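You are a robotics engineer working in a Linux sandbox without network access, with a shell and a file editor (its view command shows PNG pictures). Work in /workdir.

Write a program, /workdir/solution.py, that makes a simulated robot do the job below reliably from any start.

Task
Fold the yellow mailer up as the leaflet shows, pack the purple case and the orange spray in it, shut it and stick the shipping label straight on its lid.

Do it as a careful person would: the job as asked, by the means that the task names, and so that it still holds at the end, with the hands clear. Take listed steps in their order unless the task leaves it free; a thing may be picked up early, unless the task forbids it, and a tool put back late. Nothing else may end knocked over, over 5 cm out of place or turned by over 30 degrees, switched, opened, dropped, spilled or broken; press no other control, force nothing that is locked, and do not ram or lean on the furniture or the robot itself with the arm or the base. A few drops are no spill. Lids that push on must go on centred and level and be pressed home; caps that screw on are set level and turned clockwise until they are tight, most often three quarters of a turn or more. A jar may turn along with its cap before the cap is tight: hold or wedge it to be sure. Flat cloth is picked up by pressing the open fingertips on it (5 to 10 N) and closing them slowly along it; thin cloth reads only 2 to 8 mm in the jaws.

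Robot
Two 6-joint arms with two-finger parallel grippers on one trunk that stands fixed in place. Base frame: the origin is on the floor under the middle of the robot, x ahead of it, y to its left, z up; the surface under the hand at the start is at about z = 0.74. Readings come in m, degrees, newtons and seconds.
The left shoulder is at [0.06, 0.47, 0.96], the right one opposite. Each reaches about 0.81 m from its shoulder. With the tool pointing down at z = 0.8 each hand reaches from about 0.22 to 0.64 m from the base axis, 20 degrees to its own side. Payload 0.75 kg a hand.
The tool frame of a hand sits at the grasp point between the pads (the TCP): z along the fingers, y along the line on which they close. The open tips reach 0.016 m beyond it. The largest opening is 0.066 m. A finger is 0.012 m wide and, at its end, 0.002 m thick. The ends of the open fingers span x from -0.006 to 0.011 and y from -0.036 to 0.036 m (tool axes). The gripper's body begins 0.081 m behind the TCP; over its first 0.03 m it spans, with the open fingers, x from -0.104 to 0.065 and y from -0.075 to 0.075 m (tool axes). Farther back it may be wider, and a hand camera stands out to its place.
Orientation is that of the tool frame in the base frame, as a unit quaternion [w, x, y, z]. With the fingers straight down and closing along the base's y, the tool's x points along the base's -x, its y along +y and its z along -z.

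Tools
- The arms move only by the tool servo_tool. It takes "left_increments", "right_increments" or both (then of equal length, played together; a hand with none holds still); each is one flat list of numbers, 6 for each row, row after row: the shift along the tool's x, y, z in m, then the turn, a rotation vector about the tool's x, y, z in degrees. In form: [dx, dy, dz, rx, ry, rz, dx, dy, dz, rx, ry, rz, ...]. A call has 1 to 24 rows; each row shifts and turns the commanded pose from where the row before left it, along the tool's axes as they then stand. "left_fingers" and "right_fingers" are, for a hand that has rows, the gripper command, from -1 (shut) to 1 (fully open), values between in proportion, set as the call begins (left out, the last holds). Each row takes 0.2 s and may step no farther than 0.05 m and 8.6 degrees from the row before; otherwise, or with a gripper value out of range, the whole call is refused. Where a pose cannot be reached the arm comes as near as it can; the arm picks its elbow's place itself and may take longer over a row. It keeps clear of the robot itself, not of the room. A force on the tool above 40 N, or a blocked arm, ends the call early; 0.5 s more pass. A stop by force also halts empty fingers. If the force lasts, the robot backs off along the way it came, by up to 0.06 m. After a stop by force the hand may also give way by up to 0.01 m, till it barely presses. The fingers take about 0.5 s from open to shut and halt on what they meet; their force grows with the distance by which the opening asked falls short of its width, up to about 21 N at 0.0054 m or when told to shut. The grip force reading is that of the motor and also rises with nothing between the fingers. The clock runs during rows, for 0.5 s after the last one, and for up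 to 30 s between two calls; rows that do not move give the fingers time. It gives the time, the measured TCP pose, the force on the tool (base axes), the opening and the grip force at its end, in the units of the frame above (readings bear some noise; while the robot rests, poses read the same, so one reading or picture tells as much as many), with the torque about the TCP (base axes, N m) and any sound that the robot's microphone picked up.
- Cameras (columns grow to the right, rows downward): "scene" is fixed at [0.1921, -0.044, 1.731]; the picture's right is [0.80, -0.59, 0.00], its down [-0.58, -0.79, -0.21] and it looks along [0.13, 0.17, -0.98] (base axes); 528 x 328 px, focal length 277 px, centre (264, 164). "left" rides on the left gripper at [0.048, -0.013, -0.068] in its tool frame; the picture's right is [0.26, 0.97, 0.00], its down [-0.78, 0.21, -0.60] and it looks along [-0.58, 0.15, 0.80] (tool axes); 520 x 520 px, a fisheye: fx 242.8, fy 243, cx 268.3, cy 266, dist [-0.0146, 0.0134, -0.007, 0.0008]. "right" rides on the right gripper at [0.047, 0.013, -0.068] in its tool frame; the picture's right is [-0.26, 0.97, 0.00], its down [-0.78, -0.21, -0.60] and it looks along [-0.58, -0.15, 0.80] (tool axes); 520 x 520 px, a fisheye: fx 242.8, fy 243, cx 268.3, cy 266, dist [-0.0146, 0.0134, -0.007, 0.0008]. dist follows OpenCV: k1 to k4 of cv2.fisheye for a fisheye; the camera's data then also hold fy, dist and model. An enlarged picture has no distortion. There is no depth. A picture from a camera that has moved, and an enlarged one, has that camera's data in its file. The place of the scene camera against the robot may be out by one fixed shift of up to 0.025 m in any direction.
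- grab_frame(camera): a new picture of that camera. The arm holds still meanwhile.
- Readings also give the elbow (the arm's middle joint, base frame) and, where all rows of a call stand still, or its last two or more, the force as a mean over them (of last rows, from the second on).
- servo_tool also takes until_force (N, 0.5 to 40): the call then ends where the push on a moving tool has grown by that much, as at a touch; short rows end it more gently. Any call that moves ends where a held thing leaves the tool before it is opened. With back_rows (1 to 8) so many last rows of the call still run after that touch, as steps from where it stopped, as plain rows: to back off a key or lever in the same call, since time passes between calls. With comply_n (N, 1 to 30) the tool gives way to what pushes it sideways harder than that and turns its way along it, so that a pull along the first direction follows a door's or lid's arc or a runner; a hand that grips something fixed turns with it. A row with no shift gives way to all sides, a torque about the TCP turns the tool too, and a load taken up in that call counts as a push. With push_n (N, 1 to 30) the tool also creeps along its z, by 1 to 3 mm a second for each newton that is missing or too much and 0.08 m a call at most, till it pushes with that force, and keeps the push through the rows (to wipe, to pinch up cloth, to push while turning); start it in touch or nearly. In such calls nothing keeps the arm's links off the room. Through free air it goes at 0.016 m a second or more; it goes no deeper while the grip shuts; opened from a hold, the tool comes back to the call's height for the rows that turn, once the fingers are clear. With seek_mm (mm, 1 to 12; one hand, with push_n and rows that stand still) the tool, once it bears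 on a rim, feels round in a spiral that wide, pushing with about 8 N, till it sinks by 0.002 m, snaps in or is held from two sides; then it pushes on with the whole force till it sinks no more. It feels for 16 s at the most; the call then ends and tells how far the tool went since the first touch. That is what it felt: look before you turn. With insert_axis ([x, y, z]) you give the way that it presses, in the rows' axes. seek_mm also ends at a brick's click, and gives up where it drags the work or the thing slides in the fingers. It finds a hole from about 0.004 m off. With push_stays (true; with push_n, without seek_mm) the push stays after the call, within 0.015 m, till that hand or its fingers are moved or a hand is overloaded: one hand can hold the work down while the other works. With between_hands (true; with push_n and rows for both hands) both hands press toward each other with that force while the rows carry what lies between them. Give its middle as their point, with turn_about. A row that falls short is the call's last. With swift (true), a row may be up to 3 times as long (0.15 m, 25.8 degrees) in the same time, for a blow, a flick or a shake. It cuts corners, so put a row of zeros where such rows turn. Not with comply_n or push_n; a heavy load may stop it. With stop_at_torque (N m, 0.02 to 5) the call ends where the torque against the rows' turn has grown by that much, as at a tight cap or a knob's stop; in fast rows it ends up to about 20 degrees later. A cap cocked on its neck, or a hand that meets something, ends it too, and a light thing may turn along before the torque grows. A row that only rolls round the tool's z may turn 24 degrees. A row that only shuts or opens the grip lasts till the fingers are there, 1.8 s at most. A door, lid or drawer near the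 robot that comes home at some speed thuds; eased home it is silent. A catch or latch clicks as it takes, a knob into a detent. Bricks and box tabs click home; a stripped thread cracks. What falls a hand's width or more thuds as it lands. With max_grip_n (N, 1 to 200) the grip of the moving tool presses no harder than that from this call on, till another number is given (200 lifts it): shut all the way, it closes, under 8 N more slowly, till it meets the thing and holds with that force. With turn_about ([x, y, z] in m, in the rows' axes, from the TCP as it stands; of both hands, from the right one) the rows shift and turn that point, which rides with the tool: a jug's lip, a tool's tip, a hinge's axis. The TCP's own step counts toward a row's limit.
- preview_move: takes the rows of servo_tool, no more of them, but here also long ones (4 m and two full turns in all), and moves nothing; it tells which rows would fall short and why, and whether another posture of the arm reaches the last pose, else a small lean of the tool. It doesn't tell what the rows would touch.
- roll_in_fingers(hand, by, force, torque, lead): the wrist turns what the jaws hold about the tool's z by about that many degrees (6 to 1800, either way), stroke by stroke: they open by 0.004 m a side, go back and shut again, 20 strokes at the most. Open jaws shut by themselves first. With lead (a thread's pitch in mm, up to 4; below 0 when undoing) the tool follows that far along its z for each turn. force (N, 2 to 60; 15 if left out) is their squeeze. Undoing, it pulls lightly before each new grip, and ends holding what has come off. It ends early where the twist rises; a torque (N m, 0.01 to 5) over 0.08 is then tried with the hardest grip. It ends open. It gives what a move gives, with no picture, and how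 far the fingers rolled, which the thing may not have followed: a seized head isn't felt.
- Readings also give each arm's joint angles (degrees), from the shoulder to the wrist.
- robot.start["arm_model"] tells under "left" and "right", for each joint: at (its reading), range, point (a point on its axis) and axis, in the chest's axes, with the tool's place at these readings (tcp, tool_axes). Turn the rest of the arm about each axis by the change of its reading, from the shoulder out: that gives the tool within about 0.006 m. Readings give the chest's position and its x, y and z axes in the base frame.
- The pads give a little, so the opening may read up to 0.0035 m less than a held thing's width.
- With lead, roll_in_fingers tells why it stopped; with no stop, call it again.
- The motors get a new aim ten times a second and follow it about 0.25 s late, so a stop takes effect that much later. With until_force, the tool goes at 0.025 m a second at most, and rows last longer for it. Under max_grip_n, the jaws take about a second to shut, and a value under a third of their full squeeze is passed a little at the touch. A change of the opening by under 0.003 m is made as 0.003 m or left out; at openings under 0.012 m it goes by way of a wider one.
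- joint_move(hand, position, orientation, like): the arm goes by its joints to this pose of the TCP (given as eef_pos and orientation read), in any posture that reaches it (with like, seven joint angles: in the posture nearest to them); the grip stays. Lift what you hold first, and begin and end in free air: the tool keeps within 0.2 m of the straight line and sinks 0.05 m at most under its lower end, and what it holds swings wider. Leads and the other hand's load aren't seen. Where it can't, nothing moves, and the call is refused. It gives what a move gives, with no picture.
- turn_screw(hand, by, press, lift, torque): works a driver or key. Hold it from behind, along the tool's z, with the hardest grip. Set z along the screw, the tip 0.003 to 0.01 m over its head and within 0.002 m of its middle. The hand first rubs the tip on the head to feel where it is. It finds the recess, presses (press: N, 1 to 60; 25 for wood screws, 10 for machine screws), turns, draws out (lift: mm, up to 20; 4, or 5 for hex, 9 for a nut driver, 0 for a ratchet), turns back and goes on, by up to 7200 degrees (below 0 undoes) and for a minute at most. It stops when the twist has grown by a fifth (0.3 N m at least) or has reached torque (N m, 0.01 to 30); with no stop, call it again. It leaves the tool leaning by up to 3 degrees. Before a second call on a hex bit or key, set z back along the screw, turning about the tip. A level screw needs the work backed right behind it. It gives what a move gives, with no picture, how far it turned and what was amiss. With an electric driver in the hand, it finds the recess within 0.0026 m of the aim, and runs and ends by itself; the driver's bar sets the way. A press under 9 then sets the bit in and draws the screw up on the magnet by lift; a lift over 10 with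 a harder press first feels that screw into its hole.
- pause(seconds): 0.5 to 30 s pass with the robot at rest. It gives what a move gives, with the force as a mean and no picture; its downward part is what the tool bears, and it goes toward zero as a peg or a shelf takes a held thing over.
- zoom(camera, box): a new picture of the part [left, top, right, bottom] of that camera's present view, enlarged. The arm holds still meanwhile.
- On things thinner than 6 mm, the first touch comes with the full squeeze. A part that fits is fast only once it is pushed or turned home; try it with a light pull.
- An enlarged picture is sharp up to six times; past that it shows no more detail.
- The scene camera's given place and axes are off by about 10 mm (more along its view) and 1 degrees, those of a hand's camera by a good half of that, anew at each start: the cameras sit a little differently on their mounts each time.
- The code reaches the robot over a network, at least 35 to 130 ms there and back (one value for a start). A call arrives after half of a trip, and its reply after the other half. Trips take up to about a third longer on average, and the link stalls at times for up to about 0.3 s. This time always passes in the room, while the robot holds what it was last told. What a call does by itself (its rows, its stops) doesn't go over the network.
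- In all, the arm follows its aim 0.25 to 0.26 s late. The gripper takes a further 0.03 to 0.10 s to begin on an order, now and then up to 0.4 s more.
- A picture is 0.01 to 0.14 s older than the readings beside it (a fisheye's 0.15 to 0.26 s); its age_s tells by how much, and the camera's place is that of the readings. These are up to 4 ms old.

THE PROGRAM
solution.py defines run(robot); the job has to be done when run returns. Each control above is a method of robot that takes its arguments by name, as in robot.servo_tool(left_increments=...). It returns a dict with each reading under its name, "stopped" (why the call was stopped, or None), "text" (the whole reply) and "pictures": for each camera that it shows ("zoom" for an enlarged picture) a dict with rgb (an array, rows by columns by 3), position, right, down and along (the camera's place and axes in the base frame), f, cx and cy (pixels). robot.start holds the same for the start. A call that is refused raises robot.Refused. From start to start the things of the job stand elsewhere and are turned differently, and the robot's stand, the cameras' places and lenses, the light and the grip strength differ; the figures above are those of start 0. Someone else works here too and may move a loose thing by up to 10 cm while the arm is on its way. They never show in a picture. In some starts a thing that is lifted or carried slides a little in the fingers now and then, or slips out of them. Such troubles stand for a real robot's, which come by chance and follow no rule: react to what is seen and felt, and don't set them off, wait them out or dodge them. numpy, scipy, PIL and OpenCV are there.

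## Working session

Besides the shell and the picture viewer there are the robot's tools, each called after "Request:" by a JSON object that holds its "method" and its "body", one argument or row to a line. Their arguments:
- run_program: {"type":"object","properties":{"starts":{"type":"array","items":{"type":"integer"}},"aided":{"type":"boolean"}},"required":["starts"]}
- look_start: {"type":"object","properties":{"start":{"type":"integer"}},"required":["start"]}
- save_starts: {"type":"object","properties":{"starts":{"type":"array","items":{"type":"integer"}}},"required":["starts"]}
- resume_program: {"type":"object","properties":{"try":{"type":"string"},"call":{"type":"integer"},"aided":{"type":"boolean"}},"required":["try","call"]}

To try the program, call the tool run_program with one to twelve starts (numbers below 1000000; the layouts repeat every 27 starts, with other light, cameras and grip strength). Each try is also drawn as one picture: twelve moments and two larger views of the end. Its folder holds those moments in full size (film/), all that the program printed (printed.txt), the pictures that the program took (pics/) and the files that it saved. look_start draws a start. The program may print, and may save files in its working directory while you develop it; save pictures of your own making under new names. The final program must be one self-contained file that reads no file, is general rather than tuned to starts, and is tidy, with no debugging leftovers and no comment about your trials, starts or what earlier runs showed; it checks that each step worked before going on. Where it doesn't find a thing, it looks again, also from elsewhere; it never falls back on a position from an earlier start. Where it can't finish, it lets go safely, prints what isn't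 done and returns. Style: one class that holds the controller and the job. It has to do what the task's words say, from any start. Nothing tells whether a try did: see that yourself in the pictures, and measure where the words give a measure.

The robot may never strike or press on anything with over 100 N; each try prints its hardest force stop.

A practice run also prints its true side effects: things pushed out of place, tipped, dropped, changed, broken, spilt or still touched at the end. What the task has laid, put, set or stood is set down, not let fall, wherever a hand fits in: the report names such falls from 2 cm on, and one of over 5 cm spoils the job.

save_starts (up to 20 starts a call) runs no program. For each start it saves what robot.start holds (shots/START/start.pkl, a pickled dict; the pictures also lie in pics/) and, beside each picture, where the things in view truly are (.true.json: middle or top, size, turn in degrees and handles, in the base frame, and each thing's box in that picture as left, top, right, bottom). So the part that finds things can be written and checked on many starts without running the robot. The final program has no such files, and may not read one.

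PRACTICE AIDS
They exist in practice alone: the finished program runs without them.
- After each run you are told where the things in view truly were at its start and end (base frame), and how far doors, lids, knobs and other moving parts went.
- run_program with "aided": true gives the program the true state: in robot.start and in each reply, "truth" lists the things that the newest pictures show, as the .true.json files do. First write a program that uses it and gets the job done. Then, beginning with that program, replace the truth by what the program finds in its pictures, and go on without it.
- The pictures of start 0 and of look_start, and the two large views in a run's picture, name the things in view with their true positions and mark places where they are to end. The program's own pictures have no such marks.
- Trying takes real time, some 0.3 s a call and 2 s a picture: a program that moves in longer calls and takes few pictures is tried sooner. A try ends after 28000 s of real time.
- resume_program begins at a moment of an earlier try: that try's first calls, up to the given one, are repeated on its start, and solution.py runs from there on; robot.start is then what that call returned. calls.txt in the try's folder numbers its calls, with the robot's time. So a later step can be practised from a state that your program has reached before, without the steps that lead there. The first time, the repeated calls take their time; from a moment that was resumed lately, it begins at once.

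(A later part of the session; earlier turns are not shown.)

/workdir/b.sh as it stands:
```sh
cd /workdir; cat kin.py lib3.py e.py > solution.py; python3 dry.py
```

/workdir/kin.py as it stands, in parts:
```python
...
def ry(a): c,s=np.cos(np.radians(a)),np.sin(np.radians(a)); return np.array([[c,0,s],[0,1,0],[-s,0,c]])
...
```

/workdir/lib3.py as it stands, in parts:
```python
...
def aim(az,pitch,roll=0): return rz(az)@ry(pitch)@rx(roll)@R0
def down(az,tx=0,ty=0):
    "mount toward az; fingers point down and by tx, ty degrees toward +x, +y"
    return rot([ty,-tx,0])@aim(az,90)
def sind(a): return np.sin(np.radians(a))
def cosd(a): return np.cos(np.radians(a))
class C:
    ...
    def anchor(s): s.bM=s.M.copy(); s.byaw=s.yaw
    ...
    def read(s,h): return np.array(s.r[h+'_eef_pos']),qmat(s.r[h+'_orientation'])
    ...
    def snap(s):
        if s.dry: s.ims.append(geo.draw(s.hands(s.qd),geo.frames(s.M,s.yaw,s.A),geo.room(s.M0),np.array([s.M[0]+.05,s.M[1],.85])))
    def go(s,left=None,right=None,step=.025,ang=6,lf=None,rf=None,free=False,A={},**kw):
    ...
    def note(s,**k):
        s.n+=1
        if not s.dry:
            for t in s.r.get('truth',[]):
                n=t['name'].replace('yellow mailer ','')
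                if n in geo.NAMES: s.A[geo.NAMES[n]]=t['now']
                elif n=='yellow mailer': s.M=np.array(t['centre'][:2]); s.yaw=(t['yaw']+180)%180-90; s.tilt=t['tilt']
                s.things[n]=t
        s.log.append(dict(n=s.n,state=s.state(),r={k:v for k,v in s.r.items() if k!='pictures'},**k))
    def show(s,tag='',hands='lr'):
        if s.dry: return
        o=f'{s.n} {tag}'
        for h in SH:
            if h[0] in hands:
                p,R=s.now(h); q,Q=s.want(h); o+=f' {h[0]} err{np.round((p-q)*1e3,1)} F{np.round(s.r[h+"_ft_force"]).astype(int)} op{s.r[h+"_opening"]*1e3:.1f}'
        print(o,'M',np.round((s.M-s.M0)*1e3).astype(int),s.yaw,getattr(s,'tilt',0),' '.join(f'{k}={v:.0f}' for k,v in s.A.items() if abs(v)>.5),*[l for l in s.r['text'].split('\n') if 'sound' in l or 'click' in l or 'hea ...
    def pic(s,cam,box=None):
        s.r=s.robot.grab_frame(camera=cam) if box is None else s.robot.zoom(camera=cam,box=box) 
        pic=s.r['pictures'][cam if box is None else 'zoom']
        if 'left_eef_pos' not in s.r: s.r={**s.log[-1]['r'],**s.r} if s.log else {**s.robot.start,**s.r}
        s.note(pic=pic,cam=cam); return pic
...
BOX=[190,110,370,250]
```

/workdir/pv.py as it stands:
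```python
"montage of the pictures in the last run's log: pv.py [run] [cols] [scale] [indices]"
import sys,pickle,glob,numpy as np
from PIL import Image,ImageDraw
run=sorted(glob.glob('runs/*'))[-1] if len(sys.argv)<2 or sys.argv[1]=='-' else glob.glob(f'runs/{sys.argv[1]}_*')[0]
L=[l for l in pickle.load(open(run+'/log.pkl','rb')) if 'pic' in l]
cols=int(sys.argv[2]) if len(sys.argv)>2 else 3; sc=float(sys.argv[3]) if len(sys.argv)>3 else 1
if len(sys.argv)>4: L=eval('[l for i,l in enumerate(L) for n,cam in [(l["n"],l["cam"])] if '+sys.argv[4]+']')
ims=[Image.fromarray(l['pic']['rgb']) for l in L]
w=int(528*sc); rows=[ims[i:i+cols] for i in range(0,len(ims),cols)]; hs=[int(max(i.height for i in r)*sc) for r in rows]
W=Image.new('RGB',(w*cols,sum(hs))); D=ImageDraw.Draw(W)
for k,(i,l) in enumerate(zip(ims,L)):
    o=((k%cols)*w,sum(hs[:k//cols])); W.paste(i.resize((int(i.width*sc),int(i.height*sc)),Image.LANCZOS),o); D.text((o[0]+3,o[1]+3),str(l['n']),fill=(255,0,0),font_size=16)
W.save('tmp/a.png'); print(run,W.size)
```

Request:
{"method": "run_program", "body": {
  "starts": [0],
  "aided": true
}}

```text
start 0: the program ran to its end; ended at 41 s after 20 calls; force stops 0; side effects: order box is still touched; order box flap is still touched; picture: runs/019_start0/film.png
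truly, at the start (base frame, m): yellow mailer middle [0.3, 0.076, 0.749], turned -90.0 degrees; purple case middle [0.306, 0.376, 0.759], turned -174.0 degrees; yellow mailer inside top [0.304, 0.076, 0.751], turned -90.0 degrees; orange spray middle [0.539, 0.348, 0.765], turned -96.0 degrees; shipping label middle [0.41, -0.236, 0.823], turned -90.0 degrees; yellow mailer right back ear middle [0.389, -0.035, 0.749], turned to 0.0 degrees (shut 90.0, open 0.0); yellow mailer right outer wall middle [0.3, -0.044, 0.749], turned to 0.0 degrees (shut 90.0, open 0.0); yellow mailer right wall top middle [0.3, -0.079, 0.749], turned to -0.0 degrees (shut 90.0, open 0.0); yellow mailer right inner wall middle [0.3, -0.113, 0.749], turned to -0.0 degrees (shut 90.0, open 0.0); yellow mailer back wall middle [0.391, 0.076, 0.749], turned to -0.0 degrees (shut 90.0, open 0.0); packing board middle [0.392, 0.076, 0.744], turned -90.0 degrees; yellow mailer right lid wing middle [0.48, -0.024, 0.749], turned to 0.0 degrees (shut 90.0, open 0.0); yellow mailer right front ear middle [0.211, -0.035, 0.749], turned to -0.0 degrees (shut 90.0, open 0.0); yellow mailer lid middle [0.479, 0.076, 0.749], turned to 0.0 degrees (shut 90.0, open 0.0); yellow mailer front wall middle [0.21, 0.076, 0.749], turned to 0.0 degrees (shut 90.0, open 0.0); label feeder middle [0.453, -0.236, 0.785], turned -90.0 degrees
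truly, at the end (base frame, m): yellow mailer middle [0.344, 0.084, 0.749], turned -91.0 degrees; purple case middle [0.306, 0.376, 0.759], turned -174.0 degrees; yellow mailer inside top [0.348, 0.084, 0.751], turned -91.0 degrees; orange spray middle [0.539, 0.349, 0.765], turned -96.0 degrees; shipping label middle [0.41, -0.236, 0.823], turned -90.0 degrees; yellow mailer right outer wall middle [0.341, -0.036, 0.75], turned to 0.2 degrees (shut 90.0, open 0.0); yellow mailer tuck flap middle [0.436, 0.082, 0.952], turned to 1.3 degrees (shut 90.0, open 0.0); yellow mailer right front ear middle [0.252, -0.025, 0.75], turned to 0.1 degrees (shut 90.0, open 0.0); yellow mailer front wall middle [0.254, 0.086, 0.75], turned to 1.3 degrees (shut 90.0, open 0.0); yellow mailer left lid wing middle [0.428, 0.182, 0.868], turned to -0.0 degrees (shut 90.0, open 0.0); yellow mailer right wall top middle [0.34, -0.071, 0.75], turned to -0.0 degrees (shut 90.0, open 0.0); packing board middle [0.392, 0.076, 0.744], turned -90.0 degrees; yellow mailer lid middle [0.425, 0.082, 0.868], turned to 4.8 degrees (shut 90.0, open 0.0); yellow mailer right back ear middle [0.407, -0.029, 0.779], turned to 0.0 degrees (shut 90.0, open 0.0); yellow mailer back wall middle [0.41, 0.083, 0.78], turned to 77.2 degrees (shut 90.0, open 0.0); yellow mailer right inner wall middle [0.339, -0.105, 0.75], turned to -0.0 degrees (shut 90.0, open 0.0)
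truly, parts that move: yellow mailer right back ear turns from 90 (shut) to 0 (open) degrees: 0 at the start, 0 to 0 on the way, 0 at the end; yellow mailer right outer wall turns from 90 (shut) to 0 (open) degrees: 0 at the start, 0 to 0.2 on the way, 0.2 at the end; yellow mailer right wall top turns from 90 (shut) to 0 (open) degrees: -0 at the start, -0 to -0 on the way, -0 at the end; yellow mailer right inner wall turns from 90 (shut) to 0 (open) degrees: -0 at the start, -0 to -0 on the way, -0 at the end; yellow mailer back wall turns from 90 (shut) to 0 (open) degrees: -0 at the start, -0 to 100.6 on the way, 77.2 at the end; yellow mailer right lid wing turns from 90 (shut) to 0 (open) degrees: 0 at the start, -0.1 to 0 on the way, -0 at the end; yellow mailer right front ear turns from 90 (shut) to 0 (open) degrees: -0 at the start, -0 to 0.1 on the way, 0.1 at the end; yellow mailer lid turns from 90 (shut) to 0 (open) degrees: 0 at the start, 0 to 11.8 on the way, 4.8 at the end
1  l err[-0.3 -1.3 -1.8] F[ 2 -1  4] op0.0 r err[-0.4 -1.1  1.4] F[0 1 3] op0.0 M [0 0] 0.0 0 
2  l err[ 0.  -0.6  0.3] F[ 4 -2  5] op0.0 r err[ 0.7 -1.2  0.5] F[-4 -5  5] op0.0 M [0 0] 0.0 0 
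3  l err[ 0.6 -1.2  4.7] F[ 2  0 12] op0.0 r err[ 1.1 -0.1  2.5] F[-9 -8  8] op0.0 M [0 0] 0.0 0 
4 drag l err[ 0.2 -2.   5.8] F[-12   6   7] op0.0 r err[-2.   4.4  3.8] F[-13  -9   7] op0.0 M [18  4] -2.0 0 
5 drag l err[-0.  -2.8  6.4] F[-14   6   7] op0.0 r err[-1.4  5.   5.5] F[-15  -9   8] op0.0 M [44  5] -2.0 0 
7  l err[-0.4 -0.8  3.2] F[-17   5   3] op65.3 r err[-0.6 -0.7  0.6] F[ 9 10 -6] op0.0 M [44  5] -2.0 0 
8  l err[ 2.8 -0.1  6.2] F[-19   6   8] op65.3 r err[-0.7 -0.7 -0.6] F[-4 -8  7] op0.0 M [44  5] -2.0 0 
9  l err[ 2.3 -1.5  5.3] F[-12   5   8] op65.3 r err[0.8 3.2 7.8] F[ -7 -10  15] op0.0 M [45  6] -2.0 0 
10 in l err[2.7 3.7 0.5] F[-18   8   7] op65.7 M [45  6] -2.0 0 
11 lift l err[-0.4  1.9 -5.4] F[20 -6 -9] op65.7 M [45  6] -3.0 0 lid=1
12 lift l err[-1.  -0.1 -5.9] F[18 -7 -9] op65.7 M [46  6] -3.0 0 lid=6
13 lift l err[ 2.   1.7 -2.6] F[-16   4   5] op65.7 M [46  6] -3.0 1 lid=12 B=15 F=1 tuck=1
14 lift l err[ 1.2  1.6 -1.5] F[16 -2 -9] op65.7 M [45  7] -2.0 2 lid=12 B=34 F=2 tuck=1
15 lift l err[ 1.5  1.3 -0.8] F[12 -1 -7] op65.7 M [45  7] -2.0 2 lid=12 B=54 F=2 tuck=1
16 lift l err[ 2.4  0.8 -0.7] F[11 -2 -7] op65.7 M [44  8] -2.0 2 lid=11 B=76 F=2 tuck=1
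17 lift l err[0.8 0.7 1.2] F[ 8 -3 -7] op65.7 M [44  8] -2.0 1 lid=10 B=101 F=1 tuck=1
18 back l err[ 0.2  1.3 -0.4] F[-8  2  5] op65.7 M [44  8] -1.0 0 lid=5 B=78 F=1 tuck=1
19 wait l err[ 1.9  1.3 -0.7] F[-6  0  3] op65.7 M [44  8] -1.0 0 lid=5 B=77 F=1 tuck=1
20  l err[ 1.9  1.3 -0.7] F[-6  0  3] op65.7 r err[1.2 5.5 7.6] F[-3 -3  9] op0.0 M [44  8] -1.0 0 lid=5 B=77 F=1 tuck=1
```

```bash
cd /workdir; ls runs | tail -3
cp e.py tmp/e019.py; python3 pv.py - 1 1.5
```

```text
017_start0
018_start0
019_start0
runs/019_start0 (792, 492)
```

View /workdir/runs/019_start0/film.png

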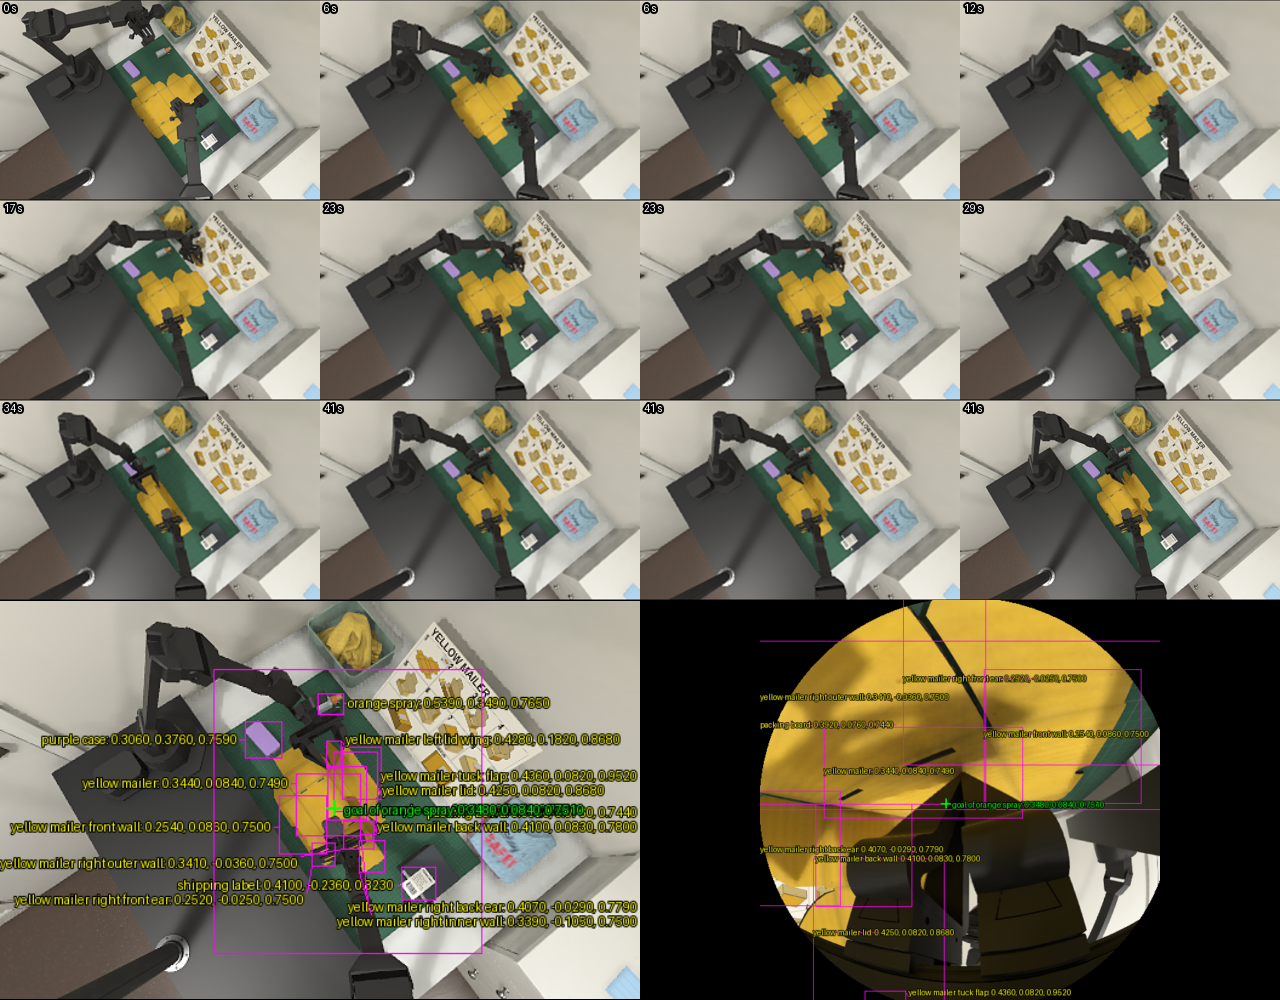

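```bash
cd /workdir; cat runs/019_start0/calls.txt | cut -c1-80 | tail -6; cat > e.py <<'EOF'
RESUME=('019_start0',17)
def main(c):
    at=c.at; H=aim(80,45,0)
    def arc(a,r=205,y=52,h=33): return at((59+r*cosd(a),y,r*sind(a)),ry(-min(a,80))@aim(-90,0,-90),h)
    c.go(left=[(None,None)]*24); c.show('wait','l'); c.go(left=[(None,None)]*24); c.show('wait','l')
    c.go(right=[at((-40,-70,20),H),at((-40,-142,20),H),at((-40,-142,-3),H)],step=.015); c.show('H')
    def test(a,a0):
        c.go(left=[arc(b,r=200) for b in np.arange(a0,a+1,5)],step=.02,A=dict(B=a)); c.show('fold','l')
        c.go(left=[arc(b,r=200) for b in np.arange(a-5,54,-5)][:(a-50)//7],step=.02,A=dict(B=a-40)); c.show('back','l')
    c.go(left=[arc(b) for b in(100,90,80,70,62)],step=.02,A=dict(B=65)); c.show('back','l')
    for a,a0 in((120,65),(135,75),(150,85)):
        c.go(left=[arc(b,r=200) for b in np.arange(a0,a+1,5)],step=.02,A=dict(B=a)); c.show('fold','l')
        for b in(a-25,a-35,a-45,a-52):
            c.go(left=[arc(b+5,r=200),arc(b,r=200)],step=.02,A=dict(B=b)); c.show('back','l')
    c.pic('scene',BOX); c.show()
EOF
sh b.sh
```

```text
15 30.4 s servo_tool
16 32.2 s servo_tool
17 34.1 s servo_tool
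18 36.4 s servo_tool
19 41.0 s servo_tool
20 41.2 s zoom
18 J {'l': [-23, 19, 136, -113, 80, 147]} | l.f/tuck=-1 r.f/board=-7 r.f/table=1 r.f/floor=-1 r.rail/Rw=3
19 J {'l': [-23, 19, 136, -113, 80, 147]} | 
20 J {'r': [51, 34, 123, 133, 28, -153]} dqr=16 | r.f/Ro=-1 r.f/Rt=-1 r.f/Ri=-1
21 J {'l': [-15, 37, 99, -104, 79, 109]} | 
22 J {'l': [-27, 21, 143, -118, 82, 156]} | l.cam/Lw=4
23 J {'l': [-20, 23, 127, -110, 79, 141]} | 
24 J {'l': [-19, 26, 119, -108, 79, 137]} | 
25 J {'l': [-17, 31, 111, -106, 79, 128]} | 
26 J {'l': [-16, 34, 105, -105, 80, 118]} | 
27 J {'l': [-32, 28, 149, -124, 87, 168]} | 
28 J {'l': [-24, 20, 137, -114, 80, 149]} | 
29 J {'l': [-21, 21, 131, -111, 80, 144]} | 
30 J {'l': [-19, 24, 123, -109, 79, 139]} | 
31 J {'l': [-18, 27, 118, -107, 79, 136]} | 
ERR unreachable left [0.2092 0.1377 0.8719] [ -36.0032   34.3628  150.6027 -123.9854   93.1701  175.1775]
```

```bash
cd /workdir; sed -i 's/ry(-min(a,80))/ry(-min(a,80,170-.7*a))/' e.py; sh b.sh | tail -6
```

```text
31 J {'l': [-18, 27, 118, -107, 79, 136]} | 
32 J {'l': [-36, 38, 151, -128, 94, 162]} | l.cam/platform=-8
33 J {'l': [-28, 23, 145, -120, 84, 160]} | 
34 J {'l': [-25, 20, 140, -116, 81, 152]} | 
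35 J {'l': [-23, 20, 134, -113, 80, 146]} | 
36 J {'l': [-21, 22, 129, -111, 80, 143]} | 
```

Request:
{"method": "resume_program", "body": {
  "try": "019_start0",
  "call": 17,
  "aided": true
}}

```text
start 0: the program ran to its end; ended at 74 s after 20 calls; force stops 0; side effects: order box flap is still touched; order box right side is still touched; picture: runs/020_start0/film.png
truly, at the start (base frame, m): yellow mailer middle [0.3, 0.076, 0.749], turned -90.0 degrees; purple case middle [0.306, 0.376, 0.759], turned -174.0 degrees; yellow mailer inside top [0.304, 0.076, 0.751], turned -90.0 degrees; orange spray middle [0.539, 0.348, 0.765], turned -96.0 degrees; shipping label middle [0.41, -0.236, 0.823], turned -90.0 degrees; yellow mailer right back ear middle [0.389, -0.035, 0.749], turned to 0.0 degrees (shut 90.0, open 0.0); yellow mailer right outer wall middle [0.3, -0.044, 0.749], turned to 0.0 degrees (shut 90.0, open 0.0); yellow mailer right wall top middle [0.3, -0.079, 0.749], turned to -0.0 degrees (shut 90.0, open 0.0); yellow mailer right inner wall middle [0.3, -0.113, 0.749], turned to -0.0 degrees (shut 90.0, open 0.0); yellow mailer back wall middle [0.391, 0.076, 0.749], turned to -0.0 degrees (shut 90.0, open 0.0); packing board middle [0.392, 0.076, 0.744], turned -90.0 degrees; yellow mailer right lid wing middle [0.48, -0.024, 0.749], turned to 0.0 degrees (shut 90.0, open 0.0); yellow mailer right front ear middle [0.211, -0.035, 0.749], turned to -0.0 degrees (shut 90.0, open 0.0); yellow mailer lid middle [0.479, 0.076, 0.749], turned to 0.0 degrees (shut 90.0, open 0.0); yellow mailer front wall middle [0.21, 0.076, 0.749], turned to 0.0 degrees (shut 90.0, open 0.0); label feeder middle [0.453, -0.236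, 0.785], turned -90.0 degrees
truly, at the end (base frame, m): yellow mailer middle [0.253, 0.064, 0.75], turned -68.0 degrees; purple case middle [0.306, 0.376, 0.759], turned -174.0 degrees; yellow mailer inside top [0.257, 0.065, 0.751], turned -68.0 degrees; orange spray middle [0.539, 0.349, 0.765], turned -96.0 degrees; shipping label middle [0.41, -0.236, 0.823], turned -90.0 degrees; yellow mailer right outer wall middle [0.298, -0.048, 0.749], turned to -0.0 degrees (shut 90.0, open 0.0); yellow mailer right wall top middle [0.312, -0.08, 0.749], turned to 0.3 degrees (shut 90.0, open 0.0); yellow mailer tuck flap middle [0.375, 0.113, 0.942], turned to 0.8 degrees (shut 90.0, open 0.0); yellow mailer right inner wall middle [0.324, -0.112, 0.75], turned to -0.0 degrees (shut 90.0, open 0.0); yellow mailer right back ear middle [0.36, -0.013, 0.777], turned to 0.0 degrees (shut 90.0, open 0.0); yellow mailer right front ear middle [0.212, -0.073, 0.751], turned to 1.3 degrees (shut 90.0, open 0.0); yellow mailer lid middle [0.348, 0.102, 0.862], turned to 2.0 degrees (shut 90.0, open 0.0); yellow mailer left lid wing middle [0.31, 0.195, 0.862], turned to -0.4 degrees (shut 90.0, open 0.0); yellow mailer right lid wing middle [0.386, 0.009, 0.863], turned to -0.1 degrees (shut 90.0, open 0.0); yellow mailer back wall middle [0.319, 0.09, 0.779], turned to 68.0 degrees (shut 90.0, open 0.0); yellow mailer front wall middle [0.17, 0.03, 0.75], turned to 1.2 degrees (shut 90.0, open 0.0)
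truly, parts that move: yellow mailer right back ear turns from 90 (shut) to 0 (open) degrees: 0 at the start, 0 to 0 on the way, 0 at the end; yellow mailer right outer wall turns from 90 (shut) to 0 (open) degrees: 0 at the start, 0 to 0.2 on the way, -0 at the end; yellow mailer right wall top turns from 90 (shut) to 0 (open) degrees: -0 at the start, -0 to 0.3 on the way, 0.3 at the end; yellow mailer right inner wall turns from 90 (shut) to 0 (open) degrees: -0 at the start, -0 to -0 on the way, -0 at the end; yellow mailer back wall turns from 90 (shut) to 0 (open) degrees: -0 at the start, -0 to 102.4 on the way, 68 at the end; yellow mailer right lid wing turns from 90 (shut) to 0 (open) degrees: 0 at the start, -0.1 to 0 on the way, -0.1 at the end; yellow mailer right front ear turns from 90 (shut) to 0 (open) degrees: -0 at the start, -0 to 1.3 on the way, 1.3 at the end; yellow mailer lid turns from 90 (shut) to 0 (open) degrees: 0 at the start, 0 to 11.8 on the way, 2 at the end
18 wait l err[-0.8  0.5  1.9] F[ 8 -2 -6] op65.7 M [44  8] -1.0 0 lid=9 B=102 F=1 tuck=1
19 wait l err[-1.5  0.4  2.4] F[ 5 -2 -6] op65.7 M [44  8] -1.0 0 lid=9 B=102 F=1 tuck=1
20 H l err[-1.9  0.3  2.5] F[ 5 -1 -6] op65.7 r err[2.2 4.1 8.3] F[-4 -4 11] op0.0 M [-45 -12] 22.0 0 lid=3 B=74 F=1 tuck=1
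21 back l err[-2.6  0.3  0.3] F[-12   2   4] op65.3 M [-45 -12] 22.0 0 lid=1 B=54 F=1 tuck=1
22 fold l err[ 4.8 -0.5  8.3] F[4 0 2] op65.7 M [-46 -12] 22.0 0 Lw=1 lid=4 B=82 F=1 tuck=1
23 back l err[-0.7 -0.1  2.2] F[-9  2  4] op65.3 M [-46 -12] 22.0 0 Lw=1 lid=2 B=65 F=1 tuck=1
24 back l err[-1.4 -0.   1.4] F[-8  3  3] op65.3 M [-46 -12] 22.0 0 Lw=1 lid=1 B=58 F=1 tuck=1
25 back l err[-0.5 -0.6  0.2] F[-10   2   3] op65.3 M [-46 -12] 22.0 0 Lw=1 lid=1 B=54 F=1 tuck=1
26 back l err[-0.2 -0.2 -0.9] F[-10   2   4] op65.3 M [-46 -12] 22.0 0 Lw=1 lid=1 B=54 F=1 tuck=1
27 fold l err[ 3.1 -1.4  4.2] F[ 5 -1  5] op65.7 M [-46 -12] 22.0 0 Lw=1 lid=5 B=97 F=1 tuck=1
28 back l err[-1.5  0.1 -0.2] F[-1  0 -9] op65.7 M [-46 -12] 22.0 0 Lw=1 lid=3 B=76 Rfe=1 F=1 tuck=1
29 back l err[-1.8  0.8  0.8] F[-8  3  4] op65.3 M [-46 -12] 22.0 0 Lw=-1 lid=2 B=68 Rfe=1 F=1 tuck=1
30 back l err[-1.3 -0.5 -0.1] F[-8  2  4] op65.3 M [-46 -12] 22.0 0 Lw=-1 lid=2 B=62 Rfe=1 F=1 tuck=1
31 back l err[-0.   0.5  0.1] F[-9  2  4] op65.3 M [-46 -12] 22.0 0 Lw=-1 lid=1 B=56 Rfe=1 F=1 tuck=1
32 fold l err[11.8 -0.2 16. ] F[ 6 -2  5] op65.7 M [-46 -12] 22.0 0 lid=5 B=56 Rfe=1 F=1 tuck=1
33 back l err[ 4.1 -0.7 15.6] F[-3  2 -9] op65.7 M [-47 -12] 22.0 0 lid=3 B=86 Rfe=1 F=1 tuck=1
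34 back l err[ 2.7 -0.1 18.3] F[-2  1 -9] op65.7 M [-47 -12] 22.0 0 lid=3 B=79 Rfe=1 F=1 tuck=1
35 back l err[ 0.2 -1.2 21.1] F[-8  4  2] op65.3 M [-47 -12] 22.0 0 lid=2 B=73 Rfe=1 F=1 tuck=1
36 back l err[ 1.5 -1.7 22.8] F[-7  3  4] op65.3 M [-47 -12] 22.0 0 lid=2 B=68 Rfe=1 F=1 tuck=1
37  l err[ 1.5 -1.7 22.8] F[-7  3  4] op65.3 r err[3.5 6.  8.4] F[ 0 -2  8] op0.0 M [-47 -12] 22.0 0 lid=2 B=68 Rfe=1 F=1 tuck=1
```

```bash
cd /workdir; cat > e.py <<'EOF'
RESUME=('019_start0',17)
def main(c):
    at=c.at; H=aim(80,45,0)
    def arc(a,r=205,y=52,h=33): return at((59+r*cosd(a),y,r*sind(a)),ry(-min(a,80,170-.7*a))@aim(-90,0,-90),h)
    for b in(80,70,62,55): c.go(left=[arc(b+5),arc(b)],step=.02,A=dict(B=b)); c.show('back','l')
    c.go(right=[at((-40,-70,20),H),at((-40,-138,20),H),at((-40,-138,-5),H)],step=.015); c.show('H')
    for a,a0 in((122,60),(138,75)):
        c.go(left=[arc(b,r=205) for b in np.arange(a0,a+1,4)],step=.02,A=dict(B=a)); c.show('fold','l')
        for b in(a-25,a-40,a-50,a-60):
            c.go(left=[arc(b+5,r=205),arc(b,r=205)],step=.02,A=dict(B=b)); c.show('back','l')
    c.pic('scene',BOX); c.show()
EOF
sh b.sh | grep '| .'
```

```text
18 J {'l': [-18, 28, 115, -107, 79, 134]} | l.f/tuck=1 r.f/board=-7 r.f/table=1 r.f/floor=-1
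22 J {'r': [51, 34, 122, 133, 27, -153]} dqr=16 | r.f/board=-9 r.f/Ro=-1 r.f/Rt=-1 r.f/table=-1 r.f/Ri=-1
```

Request:
{"method": "resume_program", "body": {
  "try": "019_start0",
  "call": 17,
  "aided": true
}}

```text
start 0: the program ran to its end; ended at 59 s after 16 calls; force stops 0; side effects: order box flap is still touched; order box right side is still touched; picture: runs/021_start0/film.png
truly, at the start (base frame, m): yellow mailer middle [0.3, 0.076, 0.749], turned -90.0 degrees; purple case middle [0.306, 0.376, 0.759], turned -174.0 degrees; yellow mailer inside top [0.304, 0.076, 0.751], turned -90.0 degrees; orange spray middle [0.539, 0.348, 0.765], turned -96.0 degrees; shipping label middle [0.41, -0.236, 0.823], turned -90.0 degrees; yellow mailer right back ear middle [0.389, -0.035, 0.749], turned to 0.0 degrees (shut 90.0, open 0.0); yellow mailer right outer wall middle [0.3, -0.044, 0.749], turned to 0.0 degrees (shut 90.0, open 0.0); yellow mailer right wall top middle [0.3, -0.079, 0.749], turned to -0.0 degrees (shut 90.0, open 0.0); yellow mailer right inner wall middle [0.3, -0.113, 0.749], turned to -0.0 degrees (shut 90.0, open 0.0); yellow mailer back wall middle [0.391, 0.076, 0.749], turned to -0.0 degrees (shut 90.0, open 0.0); packing board middle [0.392, 0.076, 0.744], turned -90.0 degrees; yellow mailer right lid wing middle [0.48, -0.024, 0.749], turned to 0.0 degrees (shut 90.0, open 0.0); yellow mailer right front ear middle [0.211, -0.035, 0.749], turned to -0.0 degrees (shut 90.0, open 0.0); yellow mailer lid middle [0.479, 0.076, 0.749], turned to 0.0 degrees (shut 90.0, open 0.0); yellow mailer front wall middle [0.21, 0.076, 0.749], turned to 0.0 degrees (shut 90.0, open 0.0); label feeder middle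 [0.453, -0.236, 0.785], turned -90.0 degrees
truly, at the end (base frame, m): yellow mailer middle [0.336, 0.085, 0.75], turned -88.0 degrees; purple case middle [0.306, 0.376, 0.759], turned -174.0 degrees; yellow mailer inside top [0.34, 0.085, 0.751], turned -88.0 degrees; orange spray middle [0.539, 0.349, 0.765], turned -96.0 degrees; shipping label middle [0.41, -0.236, 0.823], turned -90.0 degrees; yellow mailer right wall top middle [0.34, -0.07, 0.749], turned to 0.3 degrees (shut 90.0, open 0.0); yellow mailer right outer wall middle [0.339, -0.035, 0.749], turned to -0.0 degrees (shut 90.0, open 0.0); yellow mailer right front ear middle [0.25, -0.029, 0.75], turned to 0.3 degrees (shut 90.0, open 0.0); yellow mailer right inner wall middle [0.341, -0.104, 0.75], turned to -0.0 degrees (shut 90.0, open 0.0); yellow mailer tuck flap middle [0.447, 0.088, 0.948], turned to 1.3 degrees (shut 90.0, open 0.0); yellow mailer left lid wing middle [0.425, 0.187, 0.866], turned to -1.3 degrees (shut 90.0, open 0.0); yellow mailer lid middle [0.427, 0.087, 0.866], turned to 2.2 degrees (shut 90.0, open 0.0); yellow mailer right back ear middle [0.406, -0.025, 0.778], turned to 0.0 degrees (shut 90.0, open 0.0); yellow mailer front wall middle [0.246, 0.082, 0.75], turned to 1.2 degrees (shut 90.0, open 0.0); packing board middle [0.392, 0.076, 0.744], turned -90.0 degrees; yellow mailer right lid wing middle [0.43, -0.013, 0.866], turned to -0.0 degrees (shut 90.0, open 0.0)
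truly, parts that move: yellow mailer right back ear turns from 90 (shut) to 0 (open) degrees: 0 at the start, 0 to 0 on the way, 0 at the end; yellow mailer right outer wall turns from 90 (shut) to 0 (open) degrees: 0 at the start, 0 to 0.2 on the way, -0 at the end; yellow mailer right wall top turns from 90 (shut) to 0 (open) degrees: -0 at the start, -0 to 0.3 on the way, 0.3 at the end; yellow mailer right inner wall turns from 90 (shut) to 0 (open) degrees: -0 at the start, -0 to -0 on the way, -0 at the end; yellow mailer back wall turns from 90 (shut) to 0 (open) degrees: -0 at the start, -0 to 100.6 on the way, 53.8 at the end; yellow mailer right lid wing turns from 90 (shut) to 0 (open) degrees: 0 at the start, 0 to 0 on the way, -0 at the end; yellow mailer right front ear turns from 90 (shut) to 0 (open) degrees: -0 at the start, -0 to 0.3 on the way, 0.3 at the end; yellow mailer lid turns from 90 (shut) to 0 (open) degrees: 0 at the start, 0 to 9.7 on the way, 2.2 at the end
18 back l err[-0.9  1.3  0.1] F[-8  2  4] op65.7 M [44  8] -1.0 0 lid=5 B=77 F=1 tuck=1
19 back l err[-0.1  0.8 -0.1] F[-9  2  3] op65.7 M [44  8] -1.0 0 lid=4 B=67 F=1 tuck=1
20 back l err[-1.   0.7 -0.2] F[-10   3   4] op65.7 M [44  8] -1.0 0 lid=3 B=60 F=1 tuck=1
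21 back l err[-1.5  0.9  0.1] F[-11   1   4] op65.3 M [44  8] -1.0 0 lid=2 B=54 F=1 tuck=1
22 H l err[-0.4  0.7 -0.4] F[-10   2   3] op65.3 r err[ 0.9  4.6 10.5] F[-5 -5 12] op0.0 M [43  6] -1.0 0 lid=2 B=54 F=1 tuck=1
23 fold l err[ 1.5 -0.   2.7] F[ 4 -1  5] op65.7 M [37  8] 1.0 0 lid=7 B=54 F=1 tuck=1
24 back l err[-0.6 -0.1  0.3] F[-8  2  4] op65.7 M [37  8] 1.0 0 lid=5 B=54 F=1 tuck=1
25 back l err[-1.5 -0.8  0.5] F[-9  2  4] op65.7 M [37  8] 1.0 0 lid=4 B=54 F=1 tuck=1
26 back l err[-0.7 -0.5 -0.9] F[-8  2  4] op65.7 M [37  8] 1.0 0 lid=3 B=54 F=1 tuck=1
27 back l err[-1.7 -0.5  0.5] F[-11   2   3] op65.3 M [37  8] 1.0 0 lid=2 B=54 F=1 tuck=1
28 fold l err[ 0.9 -0.9  2.9] F[ 4 -1  4] op65.3 M [34  9] 2.0 0 lid=6 B=54 F=1 tuck=1
29 back l err[-0.  -0.3  0.4] F[-2  0 -8] op65.7 M [36  9] 1.0 0 Lw=-1 lid=5 B=54 F=1 tuck=1
30 back l err[-0.9 -0.1  0.3] F[-8  2  3] op65.7 M [36  9] 1.0 0 Lw=-1 lid=4 B=54 F=1 tuck=1
31 back l err[ 0.4  0.2 -0.6] F[-8  2  4] op65.7 M [36  9] 2.0 0 Lw=-1 lid=3 B=54 F=1 tuck=1
32 back l err[-0.3  1.8 -1. ] F[-10   1   3] op65.3 M [36  9] 2.0 0 Lw=-1 lid=2 B=54 F=1 tuck=1
33  l err[-0.3  1.8 -1. ] F[-10   1   3] op65.3 r err[ 3.4  5.7 10.6] F[ 0 -1 10] op0.0 M [36  9] 2.0 0 Lw=-1 lid=2 B=54 F=1 tuck=1
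```

```bash
cd /workdir; python3 - <<'EOF'
s=open('lib3.py').read()
s=s.replace("""        if not s.dry:
            for t in""","""        if not s.dry:
            s.live=[geo.NAMES.get(t['name'].replace('yellow mailer ','')) for t in s.r.get('truth',[])]
            for t in""").replace("f'{k}={v:.0f}' for k,v in s.A.items() if abs(v)>.5","f'{k}={v:.0f}'+'?'*(k not in s.live) for k,v in s.A.items() if abs(v)>1.5")
open('lib3.py','w').write(s)
EOF
cat > e.py <<'EOF'
RESUME=('019_start0',17)
def main(c):
    at=c.at; H=aim(80,50,0)
    def arc(a,r=205,y=52,h=33): return at((59+r*cosd(a),y,r*sind(a)),ry(-min(a,80,170-.7*a))@aim(-90,0,-90),h)
    c.go(left=[arc(b) for b in(100,90,80,70,60)],step=.02,A=dict(B=60)); c.go(left=[arc(60,h=2)],lf=4); c.go(left=[arc(60,h=0)]*4,lf=0); c.show('grip','l')
    for t in(-15,-30,-45,0):
        c.go(left=[at((59+178*cosd(60)+27*cosd(60+t),52,178*sind(60)+27*sind(60+t)),ry(-60-t)@aim(-90,0,-90))]); c.show(f'tuck {t}','l')
    c.go(left=[(None,None)]*4,lf=66); c.go(left=[arc(45,h=20),arc(45,y=150,h=20)]); c.show('free','l'); c.A['B']=40
    c.go(right=[at((-35,-55,20),H),at((30,-20,20),H),at((30,-20,-8),H)],step=.015); c.anchor(); c.show('H')
    W=down(90,8,0)
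    c.go(left=[at((0,150,170),down(0),0,(0,60,-30)),at((-130,45,70),W,33,None)],free=True); c.go(left=[at((-130,45,10),W,33)],free=True,step=.01); c.show()
    c.go(left=[at((-130,45,-1),W,33)],step=.004); c.snap(); c.go(left=[at((-116,45,-1),W,33)],step=.004); c.show('push')
    for a in(8,20,35,50,62):
        c.go(left=[at((-59-57*cosd(a),45,58*sind(a)),W,33)],step=.004,A=dict(F=a)); c.show('lift','l')
    c.snap()
    c.go(left=[at((-130,45,60),W,33)],step=.01,A=dict(F=35)); c.show('rel','l'); c.pic('left'); c.show('rel','l')
EOF
sh b.sh
```

```text
18 J {'l': [-15, 38, 97, -103, 80, 107]} | l.f/tuck=-1 r.f/board=-7 r.f/table=1 r.f/floor=-1
19 J {'l': [-14, 44, 90, -102, 80, 104]} | l.cam/Lw=2
20 J {'l': [-14, 44, 89, -102, 80, 104]} | 
21 J {'l': [-14, 46, 87, -102, 80, 89]} | 
22 J {'l': [-14, 47, 86, -102, 80, 74]} | 
23 J {'l': [-14, 49, 84, -102, 80, 59]} | 
24 J {'l': [-14, 44, 89, -102, 80, 104]} | 
25 J {'l': [-14, 44, 89, -102, 80, 104]} | l.f/tuck=4
26 J {'l': [-2, 49, 84, -94, 89, 88]} | l.f/tuck=-1
27 J {'r': [54, 49, 83, 57, 21, -72]} | r.f/board=-12 r.f/table=-4
28 J {'l': [-64, 16, 115, 8, 45, -160]} | 
30 J {'l': [-64, 24, 117, 10, 35, -163]} | 
31 J {'l': [-64, 26, 117, 11, 34, -164]} | l.rail/platform=-2 l.f/board=-1 l.f/F=5
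32 J {'l': [-62, 27, 116, 11, 34, -162]} | l.f/F=-1 l.f/floor=5
33 J {'l': [-62, 25, 116, 10, 35, -161]} | 
34 J {'l': [-61, 24, 115, 9, 37, -160]} | 
35 J {'l': [-61, 22, 114, 9, 40, -158]} | 
36 J {'l': [-59, 22, 112, 8, 42, -156]} | 
37 J {'l': [-58, 21, 111, 8, 43, -154]} | 
38 J {'l': [-64, 17, 116, 8, 44, -161]} | 
```

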